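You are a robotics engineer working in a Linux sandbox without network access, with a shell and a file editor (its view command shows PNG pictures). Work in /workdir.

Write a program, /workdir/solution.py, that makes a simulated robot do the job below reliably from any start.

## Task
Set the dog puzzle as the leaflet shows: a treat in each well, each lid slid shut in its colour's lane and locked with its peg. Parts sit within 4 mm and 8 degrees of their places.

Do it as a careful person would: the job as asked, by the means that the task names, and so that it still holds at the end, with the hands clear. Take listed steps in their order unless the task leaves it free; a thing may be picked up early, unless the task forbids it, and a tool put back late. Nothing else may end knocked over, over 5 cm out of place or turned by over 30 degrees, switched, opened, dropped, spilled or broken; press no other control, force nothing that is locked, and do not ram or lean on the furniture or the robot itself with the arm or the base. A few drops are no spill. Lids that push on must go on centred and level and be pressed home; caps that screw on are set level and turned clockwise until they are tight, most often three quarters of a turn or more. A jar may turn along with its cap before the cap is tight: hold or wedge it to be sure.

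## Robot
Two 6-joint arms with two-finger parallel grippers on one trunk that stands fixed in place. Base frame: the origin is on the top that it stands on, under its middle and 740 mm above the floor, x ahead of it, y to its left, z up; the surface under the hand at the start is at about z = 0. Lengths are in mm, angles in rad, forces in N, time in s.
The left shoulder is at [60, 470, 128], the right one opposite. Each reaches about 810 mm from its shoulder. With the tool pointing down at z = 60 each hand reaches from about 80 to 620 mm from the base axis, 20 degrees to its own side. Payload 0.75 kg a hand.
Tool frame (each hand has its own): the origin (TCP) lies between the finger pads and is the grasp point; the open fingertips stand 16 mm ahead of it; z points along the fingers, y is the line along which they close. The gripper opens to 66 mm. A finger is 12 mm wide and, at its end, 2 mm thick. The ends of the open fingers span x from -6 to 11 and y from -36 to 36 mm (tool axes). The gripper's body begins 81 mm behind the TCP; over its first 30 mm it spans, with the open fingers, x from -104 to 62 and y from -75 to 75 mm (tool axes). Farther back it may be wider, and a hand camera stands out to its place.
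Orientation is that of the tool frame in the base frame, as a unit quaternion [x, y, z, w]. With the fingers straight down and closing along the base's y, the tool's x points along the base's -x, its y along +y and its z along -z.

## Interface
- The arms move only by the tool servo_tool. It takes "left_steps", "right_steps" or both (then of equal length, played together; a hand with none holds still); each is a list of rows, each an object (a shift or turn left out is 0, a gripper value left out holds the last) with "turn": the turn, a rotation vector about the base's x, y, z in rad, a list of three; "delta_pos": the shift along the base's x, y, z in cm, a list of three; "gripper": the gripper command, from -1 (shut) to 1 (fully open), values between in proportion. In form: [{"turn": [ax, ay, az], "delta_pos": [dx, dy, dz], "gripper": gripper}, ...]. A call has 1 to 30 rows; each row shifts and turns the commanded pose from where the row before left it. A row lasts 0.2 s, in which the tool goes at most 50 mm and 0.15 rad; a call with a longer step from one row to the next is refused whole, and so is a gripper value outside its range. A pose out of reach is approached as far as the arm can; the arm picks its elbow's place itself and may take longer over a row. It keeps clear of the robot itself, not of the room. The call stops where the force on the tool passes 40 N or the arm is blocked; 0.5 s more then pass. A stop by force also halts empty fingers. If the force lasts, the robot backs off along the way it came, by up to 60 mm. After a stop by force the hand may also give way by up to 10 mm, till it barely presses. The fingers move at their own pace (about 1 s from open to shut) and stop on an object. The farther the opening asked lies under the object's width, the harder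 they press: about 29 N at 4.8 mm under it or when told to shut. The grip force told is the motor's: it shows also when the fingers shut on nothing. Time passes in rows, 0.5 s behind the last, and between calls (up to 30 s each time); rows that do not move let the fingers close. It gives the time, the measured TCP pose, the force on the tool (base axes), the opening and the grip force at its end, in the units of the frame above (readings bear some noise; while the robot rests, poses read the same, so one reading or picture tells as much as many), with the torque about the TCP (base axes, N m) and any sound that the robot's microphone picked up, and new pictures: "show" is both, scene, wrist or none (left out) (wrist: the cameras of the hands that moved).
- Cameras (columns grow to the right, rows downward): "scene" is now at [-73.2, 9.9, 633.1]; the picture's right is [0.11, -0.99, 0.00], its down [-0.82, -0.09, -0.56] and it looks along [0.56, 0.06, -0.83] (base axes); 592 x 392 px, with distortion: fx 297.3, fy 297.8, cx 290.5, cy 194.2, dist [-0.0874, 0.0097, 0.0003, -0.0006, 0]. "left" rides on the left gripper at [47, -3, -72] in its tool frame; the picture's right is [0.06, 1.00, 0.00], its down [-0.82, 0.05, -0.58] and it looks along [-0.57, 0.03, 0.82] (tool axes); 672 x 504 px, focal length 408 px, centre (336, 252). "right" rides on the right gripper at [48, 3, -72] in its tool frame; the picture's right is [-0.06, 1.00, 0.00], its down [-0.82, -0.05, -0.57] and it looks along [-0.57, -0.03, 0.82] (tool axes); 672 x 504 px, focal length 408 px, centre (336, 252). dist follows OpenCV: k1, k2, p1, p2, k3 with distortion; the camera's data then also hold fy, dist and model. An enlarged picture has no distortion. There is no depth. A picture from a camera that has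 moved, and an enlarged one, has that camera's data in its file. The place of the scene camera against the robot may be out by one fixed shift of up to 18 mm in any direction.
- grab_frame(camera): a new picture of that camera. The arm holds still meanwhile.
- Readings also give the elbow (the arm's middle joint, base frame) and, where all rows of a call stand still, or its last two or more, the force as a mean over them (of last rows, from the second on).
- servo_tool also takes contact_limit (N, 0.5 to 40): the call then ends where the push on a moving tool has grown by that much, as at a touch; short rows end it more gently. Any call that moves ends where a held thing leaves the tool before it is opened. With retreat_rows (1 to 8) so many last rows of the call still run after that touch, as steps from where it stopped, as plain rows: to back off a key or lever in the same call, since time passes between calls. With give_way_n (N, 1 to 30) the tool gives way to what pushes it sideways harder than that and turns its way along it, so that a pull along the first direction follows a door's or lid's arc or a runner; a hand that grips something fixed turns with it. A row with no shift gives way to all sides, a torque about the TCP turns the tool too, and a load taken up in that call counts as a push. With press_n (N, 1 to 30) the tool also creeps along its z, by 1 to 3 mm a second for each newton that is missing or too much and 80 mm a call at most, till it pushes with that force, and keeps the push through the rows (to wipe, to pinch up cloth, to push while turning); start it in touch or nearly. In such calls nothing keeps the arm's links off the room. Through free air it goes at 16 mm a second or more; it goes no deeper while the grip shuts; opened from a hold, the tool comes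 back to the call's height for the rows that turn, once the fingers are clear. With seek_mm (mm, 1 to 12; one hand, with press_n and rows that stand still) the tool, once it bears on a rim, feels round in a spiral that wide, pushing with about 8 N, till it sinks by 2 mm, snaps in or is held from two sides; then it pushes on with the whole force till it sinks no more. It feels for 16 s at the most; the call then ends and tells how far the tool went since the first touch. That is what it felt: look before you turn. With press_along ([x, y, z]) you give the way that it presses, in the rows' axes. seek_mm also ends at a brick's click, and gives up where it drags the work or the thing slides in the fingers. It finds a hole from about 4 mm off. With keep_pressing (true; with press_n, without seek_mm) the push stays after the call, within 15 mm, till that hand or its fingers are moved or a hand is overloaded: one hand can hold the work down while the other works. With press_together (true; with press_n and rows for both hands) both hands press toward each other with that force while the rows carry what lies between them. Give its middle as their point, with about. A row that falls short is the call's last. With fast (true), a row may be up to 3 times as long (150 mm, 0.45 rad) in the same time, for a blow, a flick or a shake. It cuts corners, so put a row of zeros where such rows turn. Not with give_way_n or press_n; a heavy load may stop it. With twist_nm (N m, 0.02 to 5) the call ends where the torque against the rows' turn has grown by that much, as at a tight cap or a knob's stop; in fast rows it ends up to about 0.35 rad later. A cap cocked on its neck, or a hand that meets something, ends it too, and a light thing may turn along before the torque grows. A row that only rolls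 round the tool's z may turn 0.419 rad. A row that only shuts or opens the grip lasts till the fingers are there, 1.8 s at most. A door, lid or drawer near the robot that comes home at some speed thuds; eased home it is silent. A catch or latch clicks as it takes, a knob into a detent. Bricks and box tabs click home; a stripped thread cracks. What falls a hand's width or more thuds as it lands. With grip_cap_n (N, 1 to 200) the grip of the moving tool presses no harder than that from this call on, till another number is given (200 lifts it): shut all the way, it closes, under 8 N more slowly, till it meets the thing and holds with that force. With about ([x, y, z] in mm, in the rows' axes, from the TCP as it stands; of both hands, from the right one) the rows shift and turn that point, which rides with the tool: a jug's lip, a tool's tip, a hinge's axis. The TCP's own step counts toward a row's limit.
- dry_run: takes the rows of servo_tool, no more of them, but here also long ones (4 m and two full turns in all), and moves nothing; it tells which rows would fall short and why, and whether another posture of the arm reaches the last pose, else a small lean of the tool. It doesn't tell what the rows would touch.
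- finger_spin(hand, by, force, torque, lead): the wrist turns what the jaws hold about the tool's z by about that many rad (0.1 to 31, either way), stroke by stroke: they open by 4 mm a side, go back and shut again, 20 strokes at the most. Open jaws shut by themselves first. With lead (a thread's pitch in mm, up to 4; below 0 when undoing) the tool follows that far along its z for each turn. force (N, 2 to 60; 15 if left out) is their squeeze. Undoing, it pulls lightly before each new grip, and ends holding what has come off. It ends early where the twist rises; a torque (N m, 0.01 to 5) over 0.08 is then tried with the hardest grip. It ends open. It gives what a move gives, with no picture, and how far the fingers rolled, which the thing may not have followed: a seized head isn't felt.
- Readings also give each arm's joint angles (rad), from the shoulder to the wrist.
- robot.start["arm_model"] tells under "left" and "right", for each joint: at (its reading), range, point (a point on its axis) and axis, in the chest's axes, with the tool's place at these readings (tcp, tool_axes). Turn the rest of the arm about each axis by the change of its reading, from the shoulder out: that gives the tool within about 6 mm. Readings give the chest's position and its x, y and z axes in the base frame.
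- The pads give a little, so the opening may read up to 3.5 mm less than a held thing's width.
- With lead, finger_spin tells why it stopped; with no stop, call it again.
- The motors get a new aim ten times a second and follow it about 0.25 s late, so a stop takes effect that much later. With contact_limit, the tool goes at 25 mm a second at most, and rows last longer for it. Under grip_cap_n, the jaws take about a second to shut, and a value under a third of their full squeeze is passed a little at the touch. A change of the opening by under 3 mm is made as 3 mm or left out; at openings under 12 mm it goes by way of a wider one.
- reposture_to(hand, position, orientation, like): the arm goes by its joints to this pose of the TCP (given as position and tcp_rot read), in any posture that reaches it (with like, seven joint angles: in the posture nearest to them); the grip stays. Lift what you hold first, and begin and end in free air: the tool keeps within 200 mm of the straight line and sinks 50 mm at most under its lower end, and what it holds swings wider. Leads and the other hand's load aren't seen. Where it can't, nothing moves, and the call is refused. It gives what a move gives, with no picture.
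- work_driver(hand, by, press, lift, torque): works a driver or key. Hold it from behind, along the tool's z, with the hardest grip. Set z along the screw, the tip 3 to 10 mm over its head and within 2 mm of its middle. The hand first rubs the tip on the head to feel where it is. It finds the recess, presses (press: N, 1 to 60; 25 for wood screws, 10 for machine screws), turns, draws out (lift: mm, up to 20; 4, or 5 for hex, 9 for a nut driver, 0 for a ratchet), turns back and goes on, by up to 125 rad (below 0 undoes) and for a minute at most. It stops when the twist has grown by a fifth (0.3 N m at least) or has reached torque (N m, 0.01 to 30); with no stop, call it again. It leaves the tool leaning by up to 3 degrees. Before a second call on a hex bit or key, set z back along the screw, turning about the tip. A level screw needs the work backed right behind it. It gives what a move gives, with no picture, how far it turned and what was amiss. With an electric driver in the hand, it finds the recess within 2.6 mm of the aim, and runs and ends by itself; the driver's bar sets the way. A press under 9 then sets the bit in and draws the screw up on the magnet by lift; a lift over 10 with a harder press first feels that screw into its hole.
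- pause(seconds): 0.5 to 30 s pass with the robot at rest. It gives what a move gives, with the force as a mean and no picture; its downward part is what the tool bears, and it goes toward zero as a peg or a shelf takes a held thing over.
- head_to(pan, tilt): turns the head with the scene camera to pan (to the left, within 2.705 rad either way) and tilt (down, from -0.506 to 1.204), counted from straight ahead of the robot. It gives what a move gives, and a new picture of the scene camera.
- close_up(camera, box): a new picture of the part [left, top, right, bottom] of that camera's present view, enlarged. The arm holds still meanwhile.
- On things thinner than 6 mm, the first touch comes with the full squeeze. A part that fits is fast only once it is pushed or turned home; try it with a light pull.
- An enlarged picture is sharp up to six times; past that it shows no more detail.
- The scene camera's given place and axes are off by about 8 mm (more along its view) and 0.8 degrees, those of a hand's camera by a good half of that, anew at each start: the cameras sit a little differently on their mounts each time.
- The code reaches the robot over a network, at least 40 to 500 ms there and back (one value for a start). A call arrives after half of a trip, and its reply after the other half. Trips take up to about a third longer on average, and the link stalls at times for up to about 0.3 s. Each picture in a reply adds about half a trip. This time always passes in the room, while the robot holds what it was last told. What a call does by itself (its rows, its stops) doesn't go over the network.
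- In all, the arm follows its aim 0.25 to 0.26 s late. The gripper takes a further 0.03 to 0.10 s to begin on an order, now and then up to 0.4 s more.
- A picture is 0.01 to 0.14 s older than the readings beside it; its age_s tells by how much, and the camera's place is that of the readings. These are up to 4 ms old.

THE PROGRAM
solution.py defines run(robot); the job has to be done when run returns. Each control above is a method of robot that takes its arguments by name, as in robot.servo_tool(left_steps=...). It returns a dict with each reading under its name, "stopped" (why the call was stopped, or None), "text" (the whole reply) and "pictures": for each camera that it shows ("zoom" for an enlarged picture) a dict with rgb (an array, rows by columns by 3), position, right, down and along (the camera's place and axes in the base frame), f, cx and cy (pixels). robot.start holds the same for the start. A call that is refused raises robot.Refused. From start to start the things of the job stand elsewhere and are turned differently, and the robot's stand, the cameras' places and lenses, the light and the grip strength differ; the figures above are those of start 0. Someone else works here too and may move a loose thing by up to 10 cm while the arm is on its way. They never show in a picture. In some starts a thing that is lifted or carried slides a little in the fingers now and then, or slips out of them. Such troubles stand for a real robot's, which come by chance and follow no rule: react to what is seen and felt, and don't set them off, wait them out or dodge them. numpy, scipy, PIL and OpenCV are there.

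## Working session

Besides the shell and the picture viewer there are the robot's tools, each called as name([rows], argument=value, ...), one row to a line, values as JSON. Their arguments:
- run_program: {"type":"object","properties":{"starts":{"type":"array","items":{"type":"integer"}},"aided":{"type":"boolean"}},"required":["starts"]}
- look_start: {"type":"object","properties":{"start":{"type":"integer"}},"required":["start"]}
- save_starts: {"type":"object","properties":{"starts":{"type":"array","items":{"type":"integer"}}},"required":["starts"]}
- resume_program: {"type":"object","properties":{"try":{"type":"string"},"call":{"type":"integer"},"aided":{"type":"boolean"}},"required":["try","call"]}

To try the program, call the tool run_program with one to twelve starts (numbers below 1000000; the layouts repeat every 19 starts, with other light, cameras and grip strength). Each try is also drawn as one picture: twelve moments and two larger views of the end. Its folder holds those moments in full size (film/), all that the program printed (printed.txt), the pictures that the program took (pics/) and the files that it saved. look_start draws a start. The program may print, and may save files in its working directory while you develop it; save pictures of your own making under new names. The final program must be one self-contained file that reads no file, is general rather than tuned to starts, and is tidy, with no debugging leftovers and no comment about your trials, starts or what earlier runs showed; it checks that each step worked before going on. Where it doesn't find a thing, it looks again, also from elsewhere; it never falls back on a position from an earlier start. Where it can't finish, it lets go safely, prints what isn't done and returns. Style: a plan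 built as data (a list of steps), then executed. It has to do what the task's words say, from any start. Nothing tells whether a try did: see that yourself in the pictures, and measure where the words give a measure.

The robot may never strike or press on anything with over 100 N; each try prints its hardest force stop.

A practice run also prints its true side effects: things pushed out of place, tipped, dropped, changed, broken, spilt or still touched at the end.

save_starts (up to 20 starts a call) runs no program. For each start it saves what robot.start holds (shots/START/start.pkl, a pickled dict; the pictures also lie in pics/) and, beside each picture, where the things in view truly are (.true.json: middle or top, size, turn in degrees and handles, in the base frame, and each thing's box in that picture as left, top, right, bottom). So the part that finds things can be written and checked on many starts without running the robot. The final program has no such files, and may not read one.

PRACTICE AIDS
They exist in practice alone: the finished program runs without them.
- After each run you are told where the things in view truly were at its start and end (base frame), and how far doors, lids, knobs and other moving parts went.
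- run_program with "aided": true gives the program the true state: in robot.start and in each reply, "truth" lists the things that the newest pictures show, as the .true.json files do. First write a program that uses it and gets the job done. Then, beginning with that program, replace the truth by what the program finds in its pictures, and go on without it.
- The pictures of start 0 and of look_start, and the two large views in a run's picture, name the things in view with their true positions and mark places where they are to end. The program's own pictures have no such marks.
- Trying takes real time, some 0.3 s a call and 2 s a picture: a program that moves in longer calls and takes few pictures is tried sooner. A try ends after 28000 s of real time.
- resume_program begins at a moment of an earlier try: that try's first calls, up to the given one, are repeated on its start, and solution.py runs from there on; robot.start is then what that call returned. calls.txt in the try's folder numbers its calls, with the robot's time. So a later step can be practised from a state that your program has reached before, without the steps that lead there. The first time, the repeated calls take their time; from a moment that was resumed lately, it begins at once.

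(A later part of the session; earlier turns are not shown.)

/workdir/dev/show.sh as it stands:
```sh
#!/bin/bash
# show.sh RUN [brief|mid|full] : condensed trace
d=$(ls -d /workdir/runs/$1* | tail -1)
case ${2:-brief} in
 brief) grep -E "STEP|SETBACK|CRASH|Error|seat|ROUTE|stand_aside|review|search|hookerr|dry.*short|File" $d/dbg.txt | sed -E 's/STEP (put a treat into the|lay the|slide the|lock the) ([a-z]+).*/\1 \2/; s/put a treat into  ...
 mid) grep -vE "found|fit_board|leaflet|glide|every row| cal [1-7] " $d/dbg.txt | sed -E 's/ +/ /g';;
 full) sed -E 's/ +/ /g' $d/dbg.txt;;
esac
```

```bash
cd /workdir; sed -i 's#ls -d /workdir/runs/$1\*#ls -d /workdir/runs/$1*#' dev/show.sh; dev/show.sh 012_start0 brief | cut -c1-170
```

```text
 33 96 TREAT red
 46 120 stand_aside
 58 142 TREAT red
 59 142 dry left hand would fall short: row 6, 7, 8, 9 (row 6: the arm would meet the other arm; short by 66.0 mm and 0.105 rad; no clear posture reaches the last pose fr
 60 142 dry left hand would fall short: row 6, 7, 8, 9 (row 6: the arm would meet the other arm; short by 58.0 mm and 0.07 rad; no clear posture reaches the last pose fro
 61 142 dry left hand would fall short: row 6, 7, 8, 9 (row 6: the arm would meet the other arm; short by 13.0 mm and 0.017 rad; no clear posture reaches the last pose fr
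 62 142 dry left hand would fall short: row 7, 8, 9 (row 7: the arm would meet the other arm; short by 46.0 mm and 0.087 rad; no clear posture reaches the last pose from 
 63 142 dry left hand would fall short: row 6, 7, 8, 9 (row 6: the arm would meet the other arm; short by 48.0 mm and 0.157 rad; no clear posture reaches the last pose fr
 64 142 dry left hand would fall short: row 7, 8, 9 (row 7: the arm would meet the other arm; short by 45.0 mm and 0.087 rad; no clear posture reaches the last pose from 
 65 142 dry left hand would fall short: row 6, 7, 8, 9 (row 6: the arm would meet the other arm; short by 35.0 mm and 0.087 rad; no clear posture reaches the last pose fr
 66 142 dry left hand would fall short: row 6, 7, 8, 9 (row 6: the arm would meet the other arm; short by 10.0 mm and 0.0 rad; no clear posture reaches the last pose from
 67 142 dry left hand would fall short: row 7, 8, 9 (row 7: the arm would meet the other arm; short by 46.0 mm and 0.07 rad; no clear posture reaches the last pose from h
 68 142 dry left hand would fall short: row 6, 7, 8, 9 (row 6: the arm would meet the other arm; short by 7.0 mm and 0.0 rad; no clear posture reaches the last pose from 
 69 142 dry left hand would fall short: row 6, 7, 8, 9 (row 6: the arm would meet the other arm; short by 6.0 mm and 0.0 rad; no clear posture reaches the last pose from 
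 70 142 dry left hand would fall short: row 6, 7, 8, 9 (row 6: the arm would meet the other arm; short by 7.0 mm and 0.0 rad; no clear posture reaches the last pose from 
 75 152 dry left hand would fall short: row 6, 7, 8, 9 (row 6: the arm would meet the other arm; short by 37.0 mm and 0.07 rad; no clear posture reaches the last pose fro
 76 152 dry left hand would fall short: row 6, 7, 8, 9 (row 6: the arm would meet the other arm; short by 36.0 mm and 0.052 rad; no clear posture reaches the last pose fr
 77 152 dry left hand would fall short: row 6, 7, 8, 9 (row 6: the arm would meet the other arm; short by 29.0 mm and 0.017 rad; no clear posture reaches the last pose fr
 78 152 dry left hand would fall short: row 6, 7, 8, 9 (row 6: the arm would meet the other arm; short by 35.0 mm and 0.087 rad; no clear posture reaches the last pose fr
 79 152 dry left hand would fall short: row 7, 8, 9 (row 7: the arm would meet the other arm; short by 30.0 mm and 0.07 rad; no clear posture reaches the last pose from h
 80 152 dry left hand would fall short: row 7, 8, 9 (row 7: the arm would meet the other arm; short by 25.0 mm and 0.035 rad; no clear posture reaches the last pose from 
 81 152 dry left hand would fall short: row 6, 7, 8, 9 (row 6: the arm would meet the other arm; short by 42.0 mm and 0.122 rad; no clear posture reaches the last pose fr
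 82 152 dry left hand would fall short: row 6, 7, 8, 9 (row 6: the arm would meet the other arm; short by 25.0 mm and 0.017 rad; no clear posture reaches the last pose fr
 83 152 dry left hand would fall short: row 7, 8, 9 (row 7: the arm would meet the other arm; short by 20.0 mm and 0.035 rad; no clear posture reaches the last pose from 
 84 152 dry left hand would fall short: row 6, 7, 8, 9 (row 6: the arm would meet the other arm; short by 15.0 mm and 0.0 rad; no clear posture reaches the last pose from
 85 152 dry left hand would fall short: row 7, 8, 9 (row 7: the arm would meet the other arm; short by 16.0 mm and 0.017 rad; no clear posture reaches the last pose from 
 86 152 dry left hand would fall short: row 7, 8, 9 (row 7: the arm would meet the other arm; short by 32.0 mm and 0.017 rad; no clear posture reaches the last pose from 
 98 167 stand_aside
 110 186 TREAT red
 123 210 stand_aside
 135 233 TREAT red
 136 233 dry left hand would fall short: row 6, 7, 8, 9 (row 6: the arm would meet the other arm; short by 63.0 mm and 0.105 rad; no clear posture reaches the last pose f
 137 233 dry left hand would fall short: row 6, 7, 8, 9 (row 6: the arm would meet the other arm; short by 50.0 mm and 0.07 rad; no clear posture reaches the last pose fr
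 138 233 dry left hand would fall short: row 6, 7, 8, 9 (row 6: the arm would meet the other arm; short by 10.0 mm and 0.0 rad; no clear posture reaches the last pose fro
 139 233 dry left hand would fall short: row 6, 7, 8, 9 (row 6: the arm would meet the other arm; short by 7.0 mm and 0.017 rad; no clear posture reaches the last pose fr
 140 233 dry left hand would fall short: row 6, 7, 8, 9 (row 6: the arm would meet the other arm; short by 41.0 mm and 0.122 rad; no clear posture reaches the last pose f
 141 233 dry left hand would fall short: row 6, 7, 8, 9 (row 6: the arm would meet the other arm; short by 9.0 mm and 0.017 rad; no clear posture reaches the last pose fr
 142 233 dry left hand would fall short: row 6, 7, 8, 9 (row 6: the arm would meet the other arm; short by 27.0 mm and 0.07 rad; no clear posture reaches the last pose fr
 143 233 dry left hand would fall short: row 6, 7, 8, 9 (row 6: the arm would meet the other arm; short by 6.0 mm and 0.0 rad; no clear posture reaches the last pose from
 144 233 dry left hand would fall short: row 6, 7, 8, 9 (row 6: the arm would meet the other arm; short by 8.0 mm and 0.017 rad; no clear posture reaches the last pose fr
 145 233 dry left hand would fall short: row 6, 7, 8, 9 (row 6: the arm would meet the other arm; short by 4.0 mm and 0.0 rad; no clear posture reaches the last pose from
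 146 233 dry left hand would fall short: row 6, 7, 8, 9 (row 6: the arm would meet the other arm; short by 5.0 mm and 0.0 rad; no clear posture reaches the last pose from
 147 233 dry left hand would fall short: row 6, 7, 8, 9 (row 6: the arm would meet the other arm; short by 4.0 mm and 0.0 rad; no clear posture reaches the last pose from
 152 242 dry left hand would fall short: row 7, 8, 9 (row 7: the arm would meet the other arm; short by 41.0 mm and 0.07 rad; no clear posture reaches the last pose from 
 153 242 dry left hand would fall short: row 6, 7, 8, 9 (row 6: the arm would meet the other arm; short by 36.0 mm and 0.052 rad; no clear posture reaches the last pose f
 154 242 dry left hand would fall short: row 6, 7, 8, 9 (row 6: the arm would meet the other arm; short by 35.0 mm and 0.087 rad; no clear posture reaches the last pose f
 155 242 dry left hand would fall short: row 6, 7, 8, 9 (row 6: the arm would meet the other arm; short by 29.0 mm and 0.035 rad; no clear posture reaches the last pose f
 156 242 dry left hand would fall short: row 7, 8, 9 (row 7: the arm would meet the other arm; short by 30.0 mm and 0.07 rad; no clear posture reaches the last pose from 
 157 242 dry left hand would fall short: row 7, 8, 9 (row 7: the arm would meet the other arm; short by 24.0 mm and 0.035 rad; no clear posture reaches the last pose from
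 158 242 dry left hand would fall short: row 6, 7, 8, 9 (row 6: the arm would meet the other arm; short by 24.0 mm and 0.017 rad; no clear posture reaches the last pose f
 159 242 dry left hand would fall short: row 6, 7, 8, 9 (row 6: the arm would meet the other arm; short by 42.0 mm and 0.122 rad; no clear posture reaches the last pose f
 160 242 dry left hand would fall short: row 6, 7, 8, 9 (row 6: the arm would meet the other arm; short by 18.0 mm and 0.0 rad; no clear posture reaches the last pose fro
 161 242 dry left hand would fall short: row 7, 8, 9 (row 7: the arm would meet the other arm; short by 19.0 mm and 0.017 rad; no clear posture reaches the last pose from
 162 242 dry left hand would fall short: row 7, 8, 9 (row 7: the arm would meet the other arm; short by 34.0 mm and 0.017 rad; no clear posture reaches the last pose from
 163 242 dry left hand would fall short: row 7, 8, 9 (row 7: the arm would meet the other arm; short by 16.0 mm and 0.017 rad; no clear posture reaches the last pose from
 175 258 stand_aside
 187 276 review
 187 276 TREAT red
 188 276 dry left hand would fall short: row 7, 8, 9 (row 7: the arm would meet the other arm; short by 34.0 mm and 0.052 rad; no clear posture reaches the last pose from
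 189 276 dry left hand would fall short: row 7, 8, 9 (row 7: the arm would meet the other arm; short by 40.0 mm and 0.087 rad; no clear posture reaches the last pose from
 190 276 dry left hand would fall short: row 7, 8, 9 (row 7: the arm would meet the other arm; short by 27.0 mm and 0.035 rad; no clear posture reaches the last pose from
 191 276 dry left hand would fall short: row 6, 7, 8, 9 (row 6: the arm would meet the other arm; short by 27.0 mm and 0.07 rad; no clear posture reaches the last pose fr
 192 276 dry left hand would fall short: row 7, 8, 9 (row 7: the arm would meet the other arm; short by 36.0 mm and 0.087 rad; no clear posture reaches the last pose from
 193 276 dry left hand would fall short: row 6, 7, 8, 9 (row 6: the arm would meet the other arm; short by 9.0 mm and 0.017 rad; no clear posture reaches the last pose fr
 194 276 dry left hand would fall short: row 6, 7, 8, 9 (row 6: the arm would meet the other arm; short by 15.0 mm and 0.035 rad; no clear posture reaches the last pose f
 195 276 dry left hand would fall short: row 7, 8, 9 (row 7: the arm would meet the other arm; short by 20.0 mm and 0.017 rad; no clear posture reaches the last pose from
 196 276 dry left hand would fall short: row 7, 8, 9 (row 7: the arm would meet the other arm; short by 29.0 mm and 0.052 rad; no clear posture reaches the last pose from
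 197 276 dry left hand would fall short: row 6, 7, 8, 9 (row 6: the arm would meet the other arm; short by 38.0 mm and 0.105 rad; no clear posture reaches the last pose f
 198 276 dry left hand would fall short: row 7, 8, 9 (row 7: the arm would meet the other arm; short by 15.0 mm and 0.0 rad; no clear posture reaches the last pose from h
 199 276 dry left hand would fall short: row 6, 7, 8, 9 (row 6: the arm would meet the other arm; short by 45.0 mm and 0.14 rad; no clear posture reaches the last pose fr
 203 279 dry left hand would fall short: row 7, 8, 9 (row 7: the arm would meet the other arm; short by 29.0 mm and 0.052 rad; no clear posture reaches the last pose from
 204 279 dry left hand would fall short: row 7, 8, 9 (row 7: the arm would meet the other arm; short by 22.0 mm and 0.035 rad; no clear posture reaches the last pose from
 205 279 dry left hand would fall short: row 7, 8, 9 (row 7: the arm would meet the other arm; short by 41.0 mm and 0.087 rad; no clear posture reaches the last pose from
 206 279 dry left hand would fall short: row 6, 7, 8, 9 (row 6: the arm would meet the other arm; short by 24.0 mm and 0.07 rad; no clear posture reaches the last pose fr
 207 279 dry left hand would fall short: row 6, 7, 8, 9 (row 6: the arm would meet the other arm; short by 11.0 mm and 0.017 rad; no clear posture reaches the last pose f
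 208 279 dry left hand would fall short: row 7, 8, 9 (row 7: the arm would meet the other arm; short by 39.0 mm and 0.087 rad; no clear posture reaches the last pose from
 209 279 dry left hand would fall short: row 7, 8, 9 (row 7: the arm would meet the other arm; short by 15.0 mm and 0.017 rad; no clear posture reaches the last pose from
 210 279 dry left hand would fall short: row 6, 7, 8, 9 (row 6: the arm would meet the other arm; short by 28.0 mm and 0.07 rad; no clear posture reaches the last pose fr
 211 279 dry left hand would fall short: row 7, 8, 9 (row 7: the arm would meet the other arm; short by 31.0 mm and 0.052 rad; no clear posture reaches the last pose from
 212 279 dry left hand would fall short: row 7, 8, 9 (row 7: the arm would meet the other arm; short by 12.0 mm and 0.0 rad; no clear posture reaches the last pose from h
 213 279 dry left hand would fall short: row 6, 7, 8, 9 (row 6: the arm would meet the other arm; short by 31.0 mm and 0.087 rad; no clear posture reaches the last pose f
 214 279 dry left hand would fall short: row 6, 7, 8, 9 (row 6: the arm would meet the other arm; short by 53.0 mm and 0.175 rad; no clear posture reaches the last pose f
 226 294 stand_aside
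 238 313 TREAT red
 239 313 dry left hand would fall short: row 7, 8, 9 (row 7: the arm would meet the other arm; short by 34.0 mm and 0.052 rad; no clear posture reaches the last pose from
 240 313 dry left hand would fall short: row 7, 8, 9 (row 7: the arm would meet the other arm; short by 40.0 mm and 0.087 rad; no clear posture reaches the last pose from
 241 313 dry left hand would fall short: row 7, 8, 9 (row 7: the arm would meet the other arm; short by 27.0 mm and 0.035 rad; no clear posture reaches the last pose from
 242 313 dry left hand would fall short: row 6, 7, 8, 9 (row 6: the arm would meet the other arm; short by 25.0 mm and 0.07 rad; no clear posture reaches the last pose fr
 243 313 dry left hand would fall short: row 7, 8, 9 (row 7: the arm would meet the other arm; short by 38.0 mm and 0.087 rad; no clear posture reaches the last pose from
 244 313 dry left hand would fall short: row 6, 7, 8, 9 (row 6: the arm would meet the other arm; short by 8.0 mm and 0.017 rad; no clear posture reaches the last pose fr
 245 313 dry left hand would fall short: row 6, 7, 8, 9 (row 6: the arm would meet the other arm; short by 13.0 mm and 0.035 rad; no clear posture reaches the last pose f
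 246 313 dry left hand would fall short: row 7, 8, 9 (row 7: the arm would meet the other arm; short by 20.0 mm and 0.017 rad; no clear posture reaches the last pose from
 247 313 dry left hand would fall short: row 7, 8, 9 (row 7: the arm would meet the other arm; short by 30.0 mm and 0.052 rad; no clear posture reaches the last pose from
 248 313 dry left hand would fall short: row 6, 7, 8, 9 (row 6: the arm would meet the other arm; short by 38.0 mm and 0.105 rad; no clear posture reaches the last pose f
 249 313 dry left hand would fall short: row 7, 8, 9 (row 7: the arm would meet the other arm; short by 13.0 mm and 0.0 rad; no clear posture reaches the last pose from h
 250 313 dry left hand would fall short: row 6, 7, 8, 9 (row 6: the arm would meet the other arm; short by 43.0 mm and 0.14 rad; no clear posture reaches the last pose fr
 254 315 dry left hand would fall short: row 7, 8, 9 (row 7: the arm would meet the other arm; short by 27.0 mm and 0.052 rad; no clear posture reaches the last pose from
 255 315 dry left hand would fall short: row 7, 8, 9 (row 7: the arm would meet the other arm; short by 20.0 mm and 0.017 rad; no clear posture reaches the last pose from
 256 315 dry left hand would fall short: row 7, 8, 9 (row 7: the arm would meet the other arm; short by 39.0 mm and 0.087 rad; no clear posture reaches the last pose from
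< truncated lines 101-116 >
... short: row 7, 8, 9 (row 7: the arm would meet the other arm; short by 39.0 mm and 0.087 rad; no clear posture reaches the last pose from
 295 348 dry left hand would fall short: row 6, 7, 8, 9 (row 6: the arm would meet the other arm; short by 8.0 mm and 0.017 rad; no clear posture reaches the last pose fr
 296 348 dry left hand would fall short: row 6, 7, 8, 9 (row 6: the arm would meet the other arm; short by 10.0 mm and 0.017 rad; no clear posture reaches the last pose f
 297 348 dry left hand would fall short: row 7, 8, 9 (row 7: the arm would meet the other arm; short by 19.0 mm and 0.017 rad; no clear posture reaches the last pose from
 298 348 dry left hand would fall short: row 7, 8, 9 (row 7: the arm would meet the other arm; short by 30.0 mm and 0.052 rad; no clear posture reaches the last pose from
 299 348 dry left hand would fall short: row 6, 7, 8, 9 (row 6: the arm would meet the other arm; short by 36.0 mm and 0.105 rad; no clear posture reaches the last pose f
 300 348 dry left hand would fall short: row 7, 8, 9 (row 7: the arm would meet the other arm; short by 12.0 mm and 0.0 rad; no clear posture reaches the last pose from h
 301 348 dry left hand would fall short: row 6, 7, 8, 9 (row 6: the arm would meet the other arm; short by 42.0 mm and 0.122 rad; no clear posture reaches the last pose f
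 305 351 dry left hand would fall short: row 7, 8, 9 (row 7: the arm would meet the other arm; short by 27.0 mm and 0.052 rad; no clear posture reaches the last pose from
 306 351 dry left hand would fall short: row 7, 8, 9 (row 7: the arm would meet the other arm; short by 20.0 mm and 0.035 rad; no clear posture reaches the last pose from
 307 351 dry left hand would fall short: row 7, 8, 9 (row 7: the arm would meet the other arm; short by 41.0 mm and 0.087 rad; no clear posture reaches the last pose from
 308 351 dry left hand would fall short: row 6, 7, 8, 9 (row 6: the arm would meet the other arm; short by 24.0 mm and 0.07 rad; no clear posture reaches the last pose fr
 309 351 dry left hand would fall short: row 6, 7, 8, 9 (row 6: the arm would meet the other arm; short by 11.0 mm and 0.017 rad; no clear posture reaches the last pose f
 310 351 dry left hand would fall short: row 7, 8, 9 (row 7: the arm would meet the other arm; short by 38.0 mm and 0.087 rad; no clear posture reaches the last pose from
 311 351 dry left hand would fall short: row 7, 8, 9 (row 7: the arm would meet the other arm; short by 14.0 mm and 0.017 rad; no clear posture reaches the last pose from
 312 351 dry left hand would fall short: row 6, 7, 8, 9 (row 6: the arm would meet the other arm; short by 30.0 mm and 0.07 rad; no clear posture reaches the last pose fr
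 313 351 dry left hand would fall short: row 7, 8, 9 (row 7: the arm would meet the other arm; short by 12.0 mm and 0.0 rad; no clear posture reaches the last pose from h
 314 351 dry left hand would fall short: row 7, 8, 9 (row 7: the arm would meet the other arm; short by 31.0 mm and 0.052 rad; no clear posture reaches the last pose from
 315 351 dry left hand would fall short: row 6, 7, 8, 9 (row 6: the arm would meet the other arm; short by 30.0 mm and 0.087 rad; no clear posture reaches the last pose f
 316 351 dry left hand would fall short: row 6, 7, 8, 9 (row 6: the arm would meet the other arm; short by 53.0 mm and 0.175 rad; no clear posture reaches the last pose f
 328 366 stand_aside
 340 384 TREAT red
 341 384 dry left hand would fall short: row 7, 8, 9 (row 7: the arm would meet the other arm; short by 37.0 mm and 0.07 rad; no clear posture reaches the last pose from 
 342 384 dry left hand would fall short: row 7, 8, 9 (row 7: the arm would meet the other arm; short by 43.0 mm and 0.087 rad; no clear posture reaches the last pose from
 343 384 dry left hand would fall short: row 7, 8, 9 (row 7: the arm would meet the other arm; short by 30.0 mm and 0.035 rad; no clear posture reaches the last pose from
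 344 384 dry left hand would fall short: row 6, 7, 8, 9 (row 6: the arm would meet the other arm; short by 24.0 mm and 0.07 rad; no clear posture reaches the last pose fr
 345 384 dry left hand would fall short: row 7, 8, 9 (row 7: the arm would meet the other arm; short by 36.0 mm and 0.087 rad; no clear posture reaches the last pose from
 346 384 dry left hand would fall short: row 6, 7, 8, 9 (row 6: the arm would meet the other arm; short by 6.0 mm and 0.017 rad; no clear posture reaches the last pose fr
 347 384 dry left hand would fall short: row 6, 7, 8, 9 (row 6: the arm would meet the other arm; short by 10.0 mm and 0.017 rad; no clear posture reaches the last pose f
 348 384 dry left hand would fall short: row 7, 8, 9 (row 7: the arm would meet the other arm; short by 22.0 mm and 0.017 rad; no clear posture reaches the last pose from
 349 384 dry left hand would fall short: row 7, 8, 9 (row 7: the arm would meet the other arm; short by 29.0 mm and 0.052 rad; no clear posture reaches the last pose from
 350 384 dry left hand would fall short: row 6, 7, 8, 9 (row 6: the arm would meet the other arm; short by 38.0 mm and 0.105 rad; no clear posture reaches the last pose f
 351 384 dry left hand would fall short: row 7, 8, 9 (row 7: the arm would meet the other arm; short by 15.0 mm and 0.0 rad; no clear posture reaches the last pose from h
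 352 384 dry left hand would fall short: row 6, 7, 8, 9 (row 6: the arm would meet the other arm; short by 42.0 mm and 0.122 rad; no clear posture reaches the last pose f
 356 387 dry left hand would fall short: row 7, 8, 9 (row 7: the arm would meet the other arm; short by 27.0 mm and 0.052 rad; no clear posture reaches the last pose from
 357 387 dry left hand would fall short: row 7, 8, 9 (row 7: the arm would meet the other arm; short by 20.0 mm and 0.035 rad; no clear posture reaches the last pose from
 358 387 dry left hand would fall short: row 7, 8, 9 (row 7: the arm would meet the other arm; short by 41.0 mm and 0.087 rad; no clear posture reaches the last pose from
 359 387 dry left hand would fall short: row 6, 7, 8, 9 (row 6: the arm would meet the other arm; short by 22.0 mm and 0.052 rad; no clear posture reaches the last pose f
 360 387 dry left hand would fall short: row 6, 7, 8, 9 (row 6: the arm would meet the other arm; short by 11.0 mm and 0.017 rad; no clear posture reaches the last pose f
 361 387 dry left hand would fall short: row 7, 8, 9 (row 7: the arm would meet the other arm; short by 39.0 mm and 0.087 rad; no clear posture reaches the last pose from
 362 387 dry left hand would fall short: row 7, 8, 9 (row 7: the arm would meet the other arm; short by 14.0 mm and 0.017 rad; no clear posture reaches the last pose from
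 363 387 dry left hand would fall short: row 6, 7, 8, 9 (row 6: the arm would meet the other arm; short by 29.0 mm and 0.07 rad; no clear posture reaches the last pose fr
 364 387 dry left hand would fall short: row 7, 8, 9 (row 7: the arm would meet the other arm; short by 33.0 mm and 0.052 rad; no clear posture reaches the last pose from
 365 387 dry left hand would fall short: row 7, 8, 9 (row 7: the arm would meet the other arm; short by 13.0 mm and 0.0 rad; no clear posture reaches the last pose from h
 366 387 dry left hand would fall short: row 6, 7, 8, 9 (row 6: the arm would meet the other arm; short by 30.0 mm and 0.087 rad; no clear posture reaches the last pose f
 367 387 dry left hand would fall short: row 6, 7, 8, 9 (row 6: the arm would meet the other arm; short by 53.0 mm and 0.175 rad; no clear posture reaches the last pose f
 379 402 stand_aside
 391 420 review
 391 420 TREAT red
 421 465 part 103/117 seat (-111.8 48.6 10.1) h1.2 t0.2 true(-112.1 48.3 10.0)
 421 465 TREAT blue
 448 505 part 71/110 78/109 61/124 seat (-37.6 47.5 12.1) h15.1 t3.3 true(-37.8 47.2 10.0)
 448 505 TREAT yellow
 465 539 stand_aside
 479 568 TREAT yellow
 480 568 dry right hand would fall short: row 6, 7, 8, 9 (row 6: the arm would meet the other arm; short by 57.0 mm and 0.052 rad; no clear posture reaches the last pose 
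 481 568 dry right hand would fall short: row 6, 7, 8, 9 (row 6: the arm would meet the other arm; short by 56.0 mm and 0.017 rad; no clear posture reaches the last pose 
 482 568 dry right hand would fall short: row 6, 7, 8, 9 (row 6: the arm would meet the other arm; short by 55.0 mm and 0.07 rad; no clear posture reaches the last pose f
 483 568 dry right hand would fall short: row 6, 7, 8, 9 (row 6: the arm would meet the other arm; short by 55.0 mm and 0.035 rad; no clear posture reaches the last pose 
 484 568 dry right hand would fall short: row 5, 6, 7, 8, 9 (row 5: the arm would meet the other arm; short by 9.0 mm and 0.017 rad; no clear posture reaches the last pos
 485 568 dry right hand would fall short: row 6, 7, 8, 9 (row 6: the arm would meet the other arm; short by 56.0 mm and 0.017 rad; no clear posture reaches the last pose 
 486 568 dry right hand would fall short: row 6, 7, 8, 9 (row 6: the arm would meet the other arm; short by 57.0 mm and 0.07 rad; no clear posture reaches the last pose f
 487 568 dry right hand would fall short: row 6, 7, 8, 9 (row 6: the arm would meet the other arm; short by 56.0 mm and 0.017 rad; no clear posture reaches the last pose 
 488 568 dry right hand would fall short: row 6, 7, 8, 9 (row 6: the arm would meet the other arm; short by 64.0 mm and 0.209 rad; no clear posture reaches the last pose 
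 489 568 dry right hand would fall short: row 5, 6, 7, 8, 9 (row 5: the arm would meet the other arm; short by 11.0 mm and 0.017 rad; no clear posture reaches the last po
 490 568 dry right hand would fall short: row 6, 7, 8, 9 (row 6: the arm would meet the other arm; short by 57.0 mm and 0.087 rad; no clear posture reaches the last pose 
 491 568 dry right hand would fall short: row 5, 6, 7, 8, 9 (row 5: the arm would meet the other arm; short by 12.0 mm and 0.052 rad; no clear posture reaches the last po
 491 568 SETBACK plan_pick no hand can take the dog treat where it lies
 495 579 TREAT yellow
 526 622 part 80/117 84/118 58/123 seat (35.8 48.6 12.2) h29.2 t0.5 true(36.0 49.0 10.0)
 526 622 TREAT green
 533 632 SETBACK set_part the dog treat is not where it was
 538 643 TREAT green
 569 697 part 69/117 80/116 73/115 seat (113.6 47.8 11.6) h-135.4 t7.7 true(112.2 49.2 10.0)
 569 697 SETBACK insert the dog treat does not sit right
 573 706 TREAT green
 575 714 part 75/80 seat (112.8 48.6 10.0) h0.6 t0.1 true(112.2 49.2 10.0)
 575 714 LAY red
 607 757 part 149/160 seat (-112.1 -21.1 30.2) h0.2 t2.3 true(-111.9 -21.8 30.0)
 607 757 SLIDE red
 609 760 part 158/160 seat (-111.5 -21.0 30.5) h0.0 t0.2 true(-111.9 -21.8 30.0)
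 626 782 part 64/65 seat (-112.7 49.9 30.7) h-0.0 t0.5 true(-114.4 49.9 30.0)
 626 782 LAY blue
 671 838 part 106/117 seat (-37.1 -20.6 30.5) h-0.1 t0.1 true(-37.1 -19.7 30.0)
 671 838 SLIDE blue
 674 848 part 122/127 seat (-36.8 -20.6 30.5) h0.0 t0.2 true(-37.1 -19.7 30.0)
 691 870 part 92/92 seat (-38.2 49.6 29.2) h0.0 t0.7 true(-37.3 50.3 30.0)
 691 870 LAY yellow
 726 910 part 148/160 seat (36.7 -20.3 30.3) h0.0 t2.3 true(36.8 -18.9 30.0)
 726 910 SLIDE yellow
 728 912 part 116/124 seat (37.3 -20.3 30.6) h0.0 t0.2 true(36.8 -18.9 30.0)
 745 934 part 53/53 seat (36.6 50.1 30.6) h0.0 t0.2 true(36.7 51.1 30.0)
 745 934 LAY green
 775 970 part 103/122 seat (111.4 -22.1 28.5) h0.2 t0.7 true(112.0 -18.8 30.0)
 775 970 SLIDE green
 777 974 part 116/121 seat (112.5 -20.4 30.6) h0.2 t0.2 true(112.0 -18.8 30.0)
 794 995 part 72/72 seat (112.5 49.7 30.9) h0.2 t0.1 true(111.8 51.2 30.0)
 794 995 PEG red
 831 1044 part 56/66 seat (-113.1 -1.0 10.9) h0.1 t0.2 true(-112.6 -0.6 10.0)
 831 1044 PEG blue
 864 1084 SETBACK insert the blue peg does not go in
 869 1093 PEG blue
 892 1123 part 107/107 seat (-37.8 -0.6 10.6) h-0.3 t0.3 true(-38.5 -0.7 10.0)
 892 1123 PEG yellow
 929 1180 part 65/68 seat (37.3 -1.0 10.9) h-0.2 t0.2 true(36.7 -0.6 10.0)
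 929 1180 PEG green
 943 1206 stand_aside
 957 1228 PEG green
 958 1228 dry right hand would fall short: row 6, 7, 8, 9 (row 6: the arm would meet the other arm; short by 47.0 mm and 0.017 rad; no clear posture reaches the last pose
 959 1228 dry right hand would fall short: row 5, 6, 7, 8, 9 (row 5: the arm would meet the other arm; short by 36.0 mm and 0.175 rad; no clear posture reaches the last p
 960 1228 dry right hand would fall short: row 5, 6, 7, 8, 9 (row 5: the arm would meet the other arm; short by 20.0 mm and 0.087 rad; no clear posture reaches the last p
 961 1228 dry right hand would fall short: row 6, 7, 8, 9 (row 6: the arm would meet the other arm; short by 34.0 mm and 0.017 rad; no clear posture reaches the last pose
 962 1228 dry right hand would fall short: row 6, 7, 8, 9 (row 6: the arm would meet the other arm; short by 56.0 mm and 0.052 rad; no clear posture reaches the last pose
 963 1228 dry right hand would fall short: row 5, 6, 7, 8 (row 5: the arm would meet the other arm; short by 69.0 mm and 0.332 rad; no clear posture reaches the last pose
 964 1228 dry right hand would fall short: row 6, 7, 8 (row 6: the arm would meet the other arm; short by 16.0 mm and 0.017 rad; no clear posture reaches the last pose fr
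 965 1228 dry right hand would fall short: row 6, 7, 8, 9, 10 (row 6: the arm would meet the other arm; short by 21.0 mm and 0.017 rad; no clear posture reaches the last 
 966 1228 dry right hand would fall short: row 5, 6, 7, 8 (row 5: the arm would meet the other arm; short by 51.0 mm and 0.244 rad; no clear posture reaches the last pose
 967 1228 dry right hand would fall short: row 6, 7, 8 (row 6: the arm would meet the other arm; short by 27.0 mm and 0.035 rad; no clear posture reaches the last pose fr
 968 1228 dry right hand would fall short: row 5, 6, 7, 8 (row 5: the arm would meet the other arm; short by 29.0 mm and 0.14 rad; no clear posture reaches the last pose 
 969 1228 dry right hand would fall short: row 6, 7, 8 (row 6: the arm would meet the other arm; short by 35.0 mm and 0.052 rad; no clear posture reaches the last pose fr
 969 1228 SETBACK plan_pick no hand can take the green peg where it lies
 973 1239 PEG green
1005 1279 SETBACK insert the green peg does not go in
1010 1288 PEG green
1032 1314 part 95/99 seat (112.0 -1.1 12.8) h0.2 t0.4 true(112.6 0.6 10.0)
1032 1314 review
1035 1324 part 45/50 seat (-113.1 50.1 30.3) h-0.1 t0.1 true(-114.4 49.9 30.0)
1037 1327 part 48/52 seat (-113.0 -1.1 11.3) h0.0 t0.3 true(-112.6 -0.6 10.0)
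1040 1336 part 74/77 seat (-37.6 49.8 29.7) h-0.6 t0.8 true(-37.3 50.3 30.0)
1042 1338 part 104/111 seat (-37.4 -0.5 11.0) h-0.2 t0.2 true(-38.5 -0.7 10.0)
1044 1341 part 58/67 seat (37.0 49.6 29.5) h-0.0 t1.1 true(36.7 51.1 30.0)
1046 1343 part 69/72 seat (37.7 -1.1 11.8) h-0.2 t0.3 true(36.7 -0.6 10.0)
1048 1345 part 68/68 seat (111.7 49.6 29.3) h-0.0 t1.5 true(111.8 51.2 30.0)
1050 1347 part 74/76 seat (113.0 -1.2 13.3) h0.1 t0.6 true(112.6 0.6 10.0)
```

View /workdir/runs/012_start0/film.png

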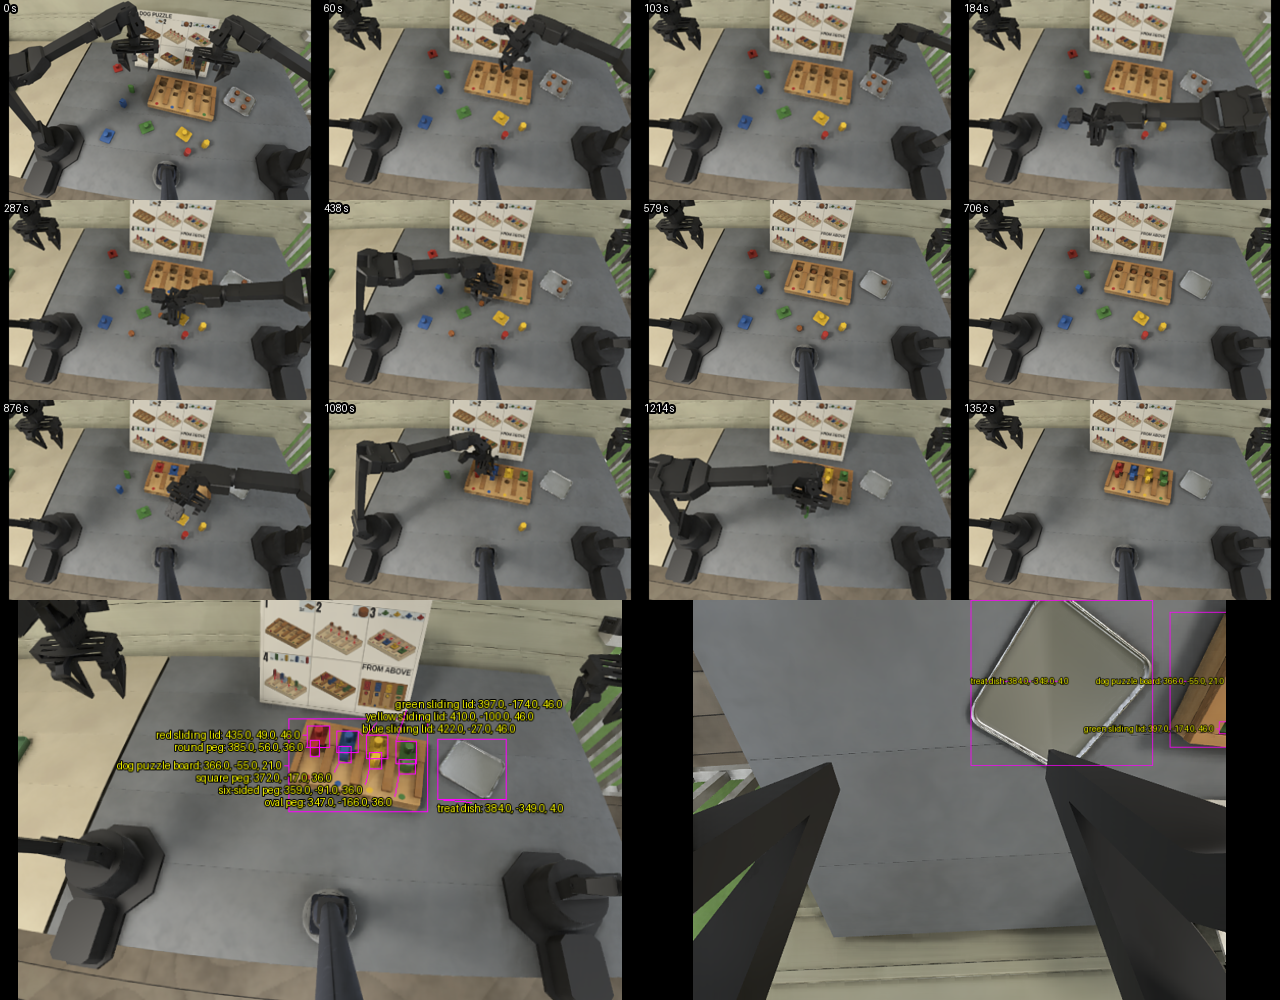

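```bash
cd /workdir; sed -i 's/|dry\.\*short//' dev/show.sh; sed -i 's/every row| cal/ dry | cal/' dev/show.sh; dev/show.sh 012_start0 full | grep -v ' dry ' | awk '($1>=526 && $1<=545) || ($1>=843 && $1<=892)|| ($1>=985 && $1<=1032)' | cut -c1-330; echo; dev/show.sh 012_start13 brief | grep -E "SETB|ROUTE|stand|seat" | cut -c1-120
```

```text
 526 622 board 249/270 89/142 178/416 (372.0 -51.9 -0.1) h-99.6 t0.1 err(6.0 3.1 -0.1)0.4
 526 622 part 80/117 84/118 58/123 seat (35.8 48.6 12.2) h29.2 t0.5 true(36.0 49.0 10.0)
 526 622 STEP put a treat into the green lane's well
 526 622 plan right lean 40 span 452
 528 626 part 41/47 (397.7 -390.3 15.1) h75.2 t90.0 err(5.7 0.7 11.1)4.2
 528 626 plan right lean 40 span 455
 532 632 glide (-0.2 3.8 -39.8) (3.1 1.1 -15.7 2.5) (0.2 -0.2 -5.3 2.8) (0.2 0.6 0.2 2.8) z42 F(3 1 3)
 533 632 part 61/160 None
 533 632 SETBACK set_part the dog treat is not where it was
 533 632 recover
 537 641 fit_board 244 748
 537 641 fit_board 737 748
 537 641 scene board (372.8 -51.9 0.0) h-99.6 t0.0 err(6.8 3.1 0.0)0.4
 538 643 leaflet (652 15)
 538 643 found dog treat (391.4 -389.8 12.9) h15.0 t90.0 err(-0.6 1.2 8.9)4.0
 538 643 found red lid (556.0 333.1 0.0) h120.0 t0.0 err(9.0 4.1 0.0)1.0
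 538 643 found blue lid (142.2 274.4 0.0) h75.0 t0.0 err(7.2 4.4 0.0)-3.0
 538 643 found yellow lid (184.6 -61.5 0.0) h150.0 t0.0 err(6.6 3.5 0.0)3.0
 538 643 found green lid (202.0 108.1 0.0) h30.0 t0.0 err(8.0 4.1 0.0)1.0
 538 643 found red peg (103.3 -75.5 0.0) h0.0 t0.0 err(8.3 1.5 0.0)4.0
 538 643 found blue peg (303.1 234.4 0.0) h60.0 t0.0 err(7.1 3.4 0.0)-8.0
 538 643 found yellow peg (143.1 -148.9 0.0) h0.0 t0.0 err(8.1 3.1 0.0)-15.0
 538 643 found green peg (394.0 212.6 0.0) h75.0 t0.0 err(8.0 3.6 0.0)-4.0
 538 643 STEP put a treat into the green lane's well
 538 643 plan right lean -50 span 493
 540 651 part 42/97 102/102 (397.9 -388.9 5.0) h0.4 t0.0 err(5.9 2.1 1.0)4.4
 540 651 plan right lean -0 span 361
 542 658 part 110/111 109/111 (397.6 -387.8 4.4) h-0.7 t0.0 err(5.6 3.2 0.4)3.3
 542 658 plan right lean -0 span 360
 843 1058 grip 0.0 -> 21.0 29.3
 845 1061 load 86/86 pad (0.0 0.3 39.5) lean 20.2 side -1.1 (301.7 231.8 81.1) h68.0 t0.4 err(4.7 2.8 0.1)0.0
 845 1061 insert
 847 1066 load 86/86 pad (0.0 0.3 39.6) lean 20.1 side -1.1 (381.7 -5.8 75.8) h170.6 t2.1 err(6.7 4.2 0.8)-0.4
 847 1066 board 127/130 90/189 71/101 (373.0 -51.9 0.0) h-99.5 t0.0 err(7.0 3.1 0.0)0.5
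 848 1067 glide (-3.4 -8.9 -0.8) (-0.7 0.9 -2.6 -1.6) z75 F(-6 8 -2)
 851 1070 glide (-0.7 0.9 -29.6) (1.8 -0.3 -6.6 2.0) (1.5 0.3 -1.1 1.9) (-0.1 -0.2 1.2 2.5) z48 F(3 -4 2)
 852 1070 load 83/86 pad (0.1 0.7 39.0) lean 22.7 side -0.8 (378.9 -12.4 47.6) h170.2 t2.7 err(6.9 5.6 1.6)0.2
 852 1070 board 103/116 78/133 62/92 (373.2 -51.7 0.4) h-99.3 t0.0 err(7.2 3.3 0.4)0.7
 855 1074 glide (-0.6 -2.2 -12.5) (4.9 3.3 -3.4 -0.4) (0.7 0.9 -0.4 -1.2) (0.2 -0.3 0.6 -0.8) z35 F(8 -13 -1)
 864 1084 glide (0.2 -0.3 -13.9) (-0.6 0.4 -14.2 0.4) (-0.8 -0.3 -13.0 -1.0) (-0.7 0.1 -11.4 0.1) (-0.8 -0.9 -9.2 4.1) (-1.3 -1.0 -8.7 7.3) (-1.3 -1.0 -8.4 8.9) (-1.0 -1.2 -8.4 7.2) (-1.1 -1.2 -8.3 10.7) z21 F(-7 12 -2)
 864 1084 SETBACK insert the blue peg does not go in
 864 1084 recover
 865 1085 grip 0.0 -> 21.0 29.3
 869 1093 fit_board 235 748
 869 1093 fit_board 530 748
 869 1093 scene board (372.8 -51.9 0.0) h-99.5 t0.0 err(6.8 3.1 0.0)0.5
 869 1093 STEP lock the blue lid with its peg
 869 1093 insert
 872 1102 load 85/86 pad (0.0 0.2 40.7) lean 20.0 side -0.5 (380.7 -8.5 75.5) h-98.7 t2.8 err(6.7 4.5 1.5)0.3
 872 1102 board 105/114 58/145 46/98 (373.2 -51.6 0.3) h-99.6 t0.0 err(7.2 3.4 0.3)0.4
 873 1104 glide (-2.2 -6.0 -0.2) (-0.4 3.9 0.8 1.7) z75 F(4 -8 2)
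 876 1106 glide (-0.4 3.9 -26.2) (5.6 -2.5 -2.0 1.0) (1.9 -0.9 -0.1 0.9) (0.0 1.2 -0.6 1.3) z48 F(3 -7 1)
 877 1106 load 87/87 pad (-0.1 0.1 40.4) lean 19.5 side -0.8 (378.9 -16.0 49.2) h-98.7 t1.1 err(6.9 3.0 1.2)0.3
 877 1106 board 87/94 48/96 47/89 (373.4 -52.0 0.2) h-99.6 t0.0 err(7.4 3.0 0.2)0.4
 881 1112 glide (-0.2 1.2 -14.3) (-0.8 -0.6 -6.0 0.3) (-0.8 -0.6 -4.9 -0.3) (-1.1 0.3 -1.7 2.8) (0.7 0.3 -1.2 1.6) z35 F(-0 2 2)
 886 1117 glide (0.7 0.3 -15.7) (0.2 0.4 -14.5 2.4) (0.4 0.1 -11.1 3.6) (-0.1 0.5 -7.4 4.1) (-0.3 -0.1 -3.2 3.6) (-0.5 0.1 0.2 3.4) z20 F(2 -2 3)
 888 1120 glide (0.0 0.0 -9.0) (0.0 -0.3 -2.3 3.7) (-0.1 -0.2 0.1 3.5) z52 F(0 -2 4)
 889 1121 grip 28.0 -> 27.9 0.0
 892 1123 board 162/183 111/176 87/162 (373.1 -52.2 -0.2) h-99.6 t0.0 err(7.1 2.8 -0.2)0.4
 892 1123 part 107/107 seat (-37.8 -0.6 10.6) h-0.3 t0.3 true(-38.5 -0.7 10.0)
 892 1123 STEP lock the yellow lid with its peg
 985 1256 glide (0.1 0.5 -27.5) (-0.3 0.2 -18.6 3.3) (-0.5 0.5 -9.5 3.7) (-0.5 -0.2 -0.3 2.7) z40 F(-0 1 3)
 986 1257 grip 0.0 -> 15.9 28.5
 988 1260 load 99/103 pad (-0.5 0.1 38.5) lean 0.9 side 0.0 (159.0 4.0 79.8) h165.0 t0.6 err(6.0 4.0 -0.2)-0.0
 988 1260 insert
 990 1265 load 104/105 pad (-1.0 0.1 38.1) lean 1.4 side 0.1 (354.3 -164.1 79.7) h-99.9 t1.7 err(5.3 2.9 2.7)-0.9
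 990 1265 board 130/153 31/73 83/135 (373.1 -52.1 -0.2) h-99.7 t0.0 err(7.1 2.9 -0.2)0.3
 991 1266 glide (-1.2 1.2 -4.9) (-3.8 4.1 -5.6 0.6) z75 F(8 8 1)
 994 1270 glide (-3.8 4.1 -32.6) (-0.4 0.1 -11.9 3.2) (0.3 -0.3 -4.1 3.5) (0.6 -0.6 -0.2 3.0) z48 F(1 -0 3)
 995 1270 load 102/104 pad (-0.9 0.1 38.0) lean 1.2 side 0.1 (352.6 -162.3 48.1) h-100.1 t0.6 err(6.6 2.7 2.1)-0.1
 995 1270 board 85/116 20/31 63/113 (373.5 -52.2 0.1) h-99.7 t0.0 err(7.5 2.8 0.1)0.3
1002 1276 glide (0.9 -0.7 -13.4) (1.3 -0.6 -5.6 3.5) (1.2 -0.8 -0.2 3.5) (-1.3 0.9 1.0 3.3) (-0.8 1.0 1.2 2.7) (1.1 -0.4 1.5 2.3) (1.3 -0.3 1.6 1.5) (0.5 -0.2 1.9 1.6) z35 F(0 0 2)
1005 1279 glide (0.5 -0.2 -12.6) (-1.6 -0.3 -11.1 5.5) (-0.6 -0.5 -10.0 10.1) z20 F(0 1 1)
1005 1279 SETBACK insert the green peg does not go in
1005 1279 recover
1006 1280 grip 0.0 -> 15.9 28.7
1010 1288 fit_board 200 748
1010 1288 fit_board 481 748
1010 1288 scene board (372.8 -51.9 0.0) h-99.5 t0.0 err(6.8 3.1 0.0)0.5
1010 1288 STEP lock the green lid with its peg
1010 1288 insert
1012 1294 load 97/104 pad (0.1 0.1 39.3) lean 0.2 side 0.1 (355.6 -171.0 83.7) h79.9 t0.7 err(4.6 3.0 0.7)-1.1
1012 1294 board 112/117 1/16 61/152 (371.5 -52.1 -0.2) h-99.6 t0.0 err(5.5 2.9 -0.2)0.4
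1013 1295 glide (-3.7 8.1 -8.8) (-1.3 -0.7 -8.0 -0.6) z75 F(-3 -4 -1)
1016 1299 glide (-1.3 -0.7 -35.0) (2.1 2.2 -11.4 3.7) (-0.6 0.3 -3.7 3.5) (0.5 -0.1 -0.1 3.1) z48 F(1 0 3)
1017 1299 load 103/105 pad (0.2 0.0 39.4) lean -0.0 side 0.0 (351.4 -162.7 47.9) h80.8 t1.0 err(5.4 3.3 0.9)-0.2
1017 1299 board 88/98 6/32 65/134 (371.9 -52.4 -0.2) h-99.6 t0.1 err(5.9 2.6 -0.2)0.4
1022 1304 glide (0.8 -0.4 -13.3) (0.7 -1.1 -5.0 3.9) (-0.5 1.3 -0.3 2.8) (0.7 1.0 1.2 1.0) (1.0 1.0 2.2 0.9) (0.1 -0.2 2.2 1.4) z35 F(-1 -1 1)
1026 1308 glide (0.0 -0.2 -12.3) (-1.6 -1.9 -11.4 3.4) (0.6 -0.1 -6.8 1.8) (0.1 -0.4 -2.8 3.3) (0.1 -0.2 -0.5 3.4) z20 F(1 1 3)
1028 1310 glide (0.0 0.0 -9.7) (0.3 0.3 -2.3 2.3) (0.1 0.1 0.5 4.6) z50 F(0 -0 5)
1029 1311 grip 22.9 -> 22.8 0.0
1032 1314 board 96/103 9/35 75/234 (372.2 -52.4 -0.6) h-99.7 t0.0 err(6.2 2.6 -0.6)0.3
1032 1314 part 95/99 seat (112.0 -1.1 12.8) h0.2 t0.4 true(112.6 0.6 10.0)
1032 1314 review

 57 117 part 75/122 108/121 60/142 seat (-115.7 47.9 12.5) h-90.3 t2.7 true(-114.7 46.4 10.0)
 86 159 part 113/120 seat (-37.1 47.2 10.2) h-1.5 t0.2 true(-36.9 46.6 10.0)
 123 214 part 111/111 seat (38.2 47.7 10.2) h-0.4 t0.2 true(37.9 47.2 10.0)
 157 267 part 110/114 seat (113.8 48.1 10.2) h0.0 t0.3 true(113.7 47.6 10.0)
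 185 309 part 97/99 seat (-112.6 -19.0 30.5) h0.4 t0.3 true(-112.9 -20.5 30.0)
 187 313 part 152/156 seat (-112.5 -19.4 30.2) h0.2 t0.2 true(-112.9 -20.5 30.0)
 204 337 part 61/64 seat (-113.5 50.1 30.3) h0.0 t0.1 true(-113.2 49.2 30.0)
 233 383 part 96/96 seat (-37.3 -17.5 30.6) h0.4 t0.2 true(-36.9 -18.0 30.0)
 236 395 part 143/153 seat (-36.6 -18.2 29.9) h0.4 t1.8 true(-36.9 -18.0 30.0)
 253 417 part 62/64 seat (-36.9 49.4 28.7) h0.1 t1.2 true(-37.4 49.7 30.0)
 267 448 stand_aside
 336 528 part 99/99 seat (37.5 -19.2 31.0) h0.8 t0.5 true(37.7 -19.4 30.0)
 339 539 part 154/160 seat (37.6 -19.8 30.4) h0.3 t1.1 true(37.7 -19.4 30.0)
 356 563 part 51/64 seat (38.3 49.3 29.0) h0.0 t1.0 true(37.4 50.3 30.0)
 373 594 stand_aside
 403 630 SETBACK set_part the green lid is not where it was
 438 683 part 122/125 seat (113.4 -20.7 30.2) h-0.2 t0.2 true(113.3 -20.0 30.0)
 440 686 part 128/136 seat (113.2 -20.8 30.3) h-0.1 t0.4 true(113.3 -20.0 30.0)
 457 711 part 89/89 seat (114.8 49.5 28.6) h-0.1 t0.4 true(113.0 49.8 30.0)
 490 756 part 61/65 seat (-112.6 -1.6 10.9) h-0.0 t0.2 true(-112.4 -2.4 10.0)
 531 810 part 83/83 seat (-37.7 -1.6 10.1) h0.3 t0.3 true(-37.6 -1.8 10.0)
 562 853 part 66/67 seat (38.1 -1.1 10.6) h0.2 t0.1 true(38.2 -1.3 10.0)
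 580 899 stand_aside
 599 930 SETBACK plan_pick no hand can take the green peg where it lies
 633 983 SETBACK insert the green peg does not go in
 656 1017 part 103/103 seat (111.6 -1.6 11.5) h-0.1 t0.2 true(111.9 -1.6 10.0)
 658 1020 part 62/67 seat (-113.5 49.3 28.4) h0.1 t1.6 true(-113.2 49.2 30.0)
 660 1022 part 74/74 seat (-112.7 -1.4 11.4) h-0.1 t0.3 true(-112.4 -2.4 10.0)
 662 1025 part 28/31 seat (-37.5 50.8 30.2) h-0.0 t0.0 true(-37.4 49.7 30.0)
 664 1028 part 68/70 seat (-37.5 -1.8 9.5) h0.3 t0.5 true(-37.6 -1.8 10.0)
 666 1030 part 46/57 seat (37.4 47.4 29.4) h0.2 t0.9 true(37.4 50.3 30.0)
 668 1033 part 81/84 seat (38.1 -0.9 11.2) h-0.1 t0.1 true(38.2 -1.3 10.0)
 670 1036 part 36/48 seat (112.6 50.3 30.0) h-1.1 t0.3 true(113.0 49.8 30.0)
 672 1039 part 75/77 seat (112.2 -1.3 10.8) h-0.1 t0.3 true(111.9 -1.6 10.0)
```

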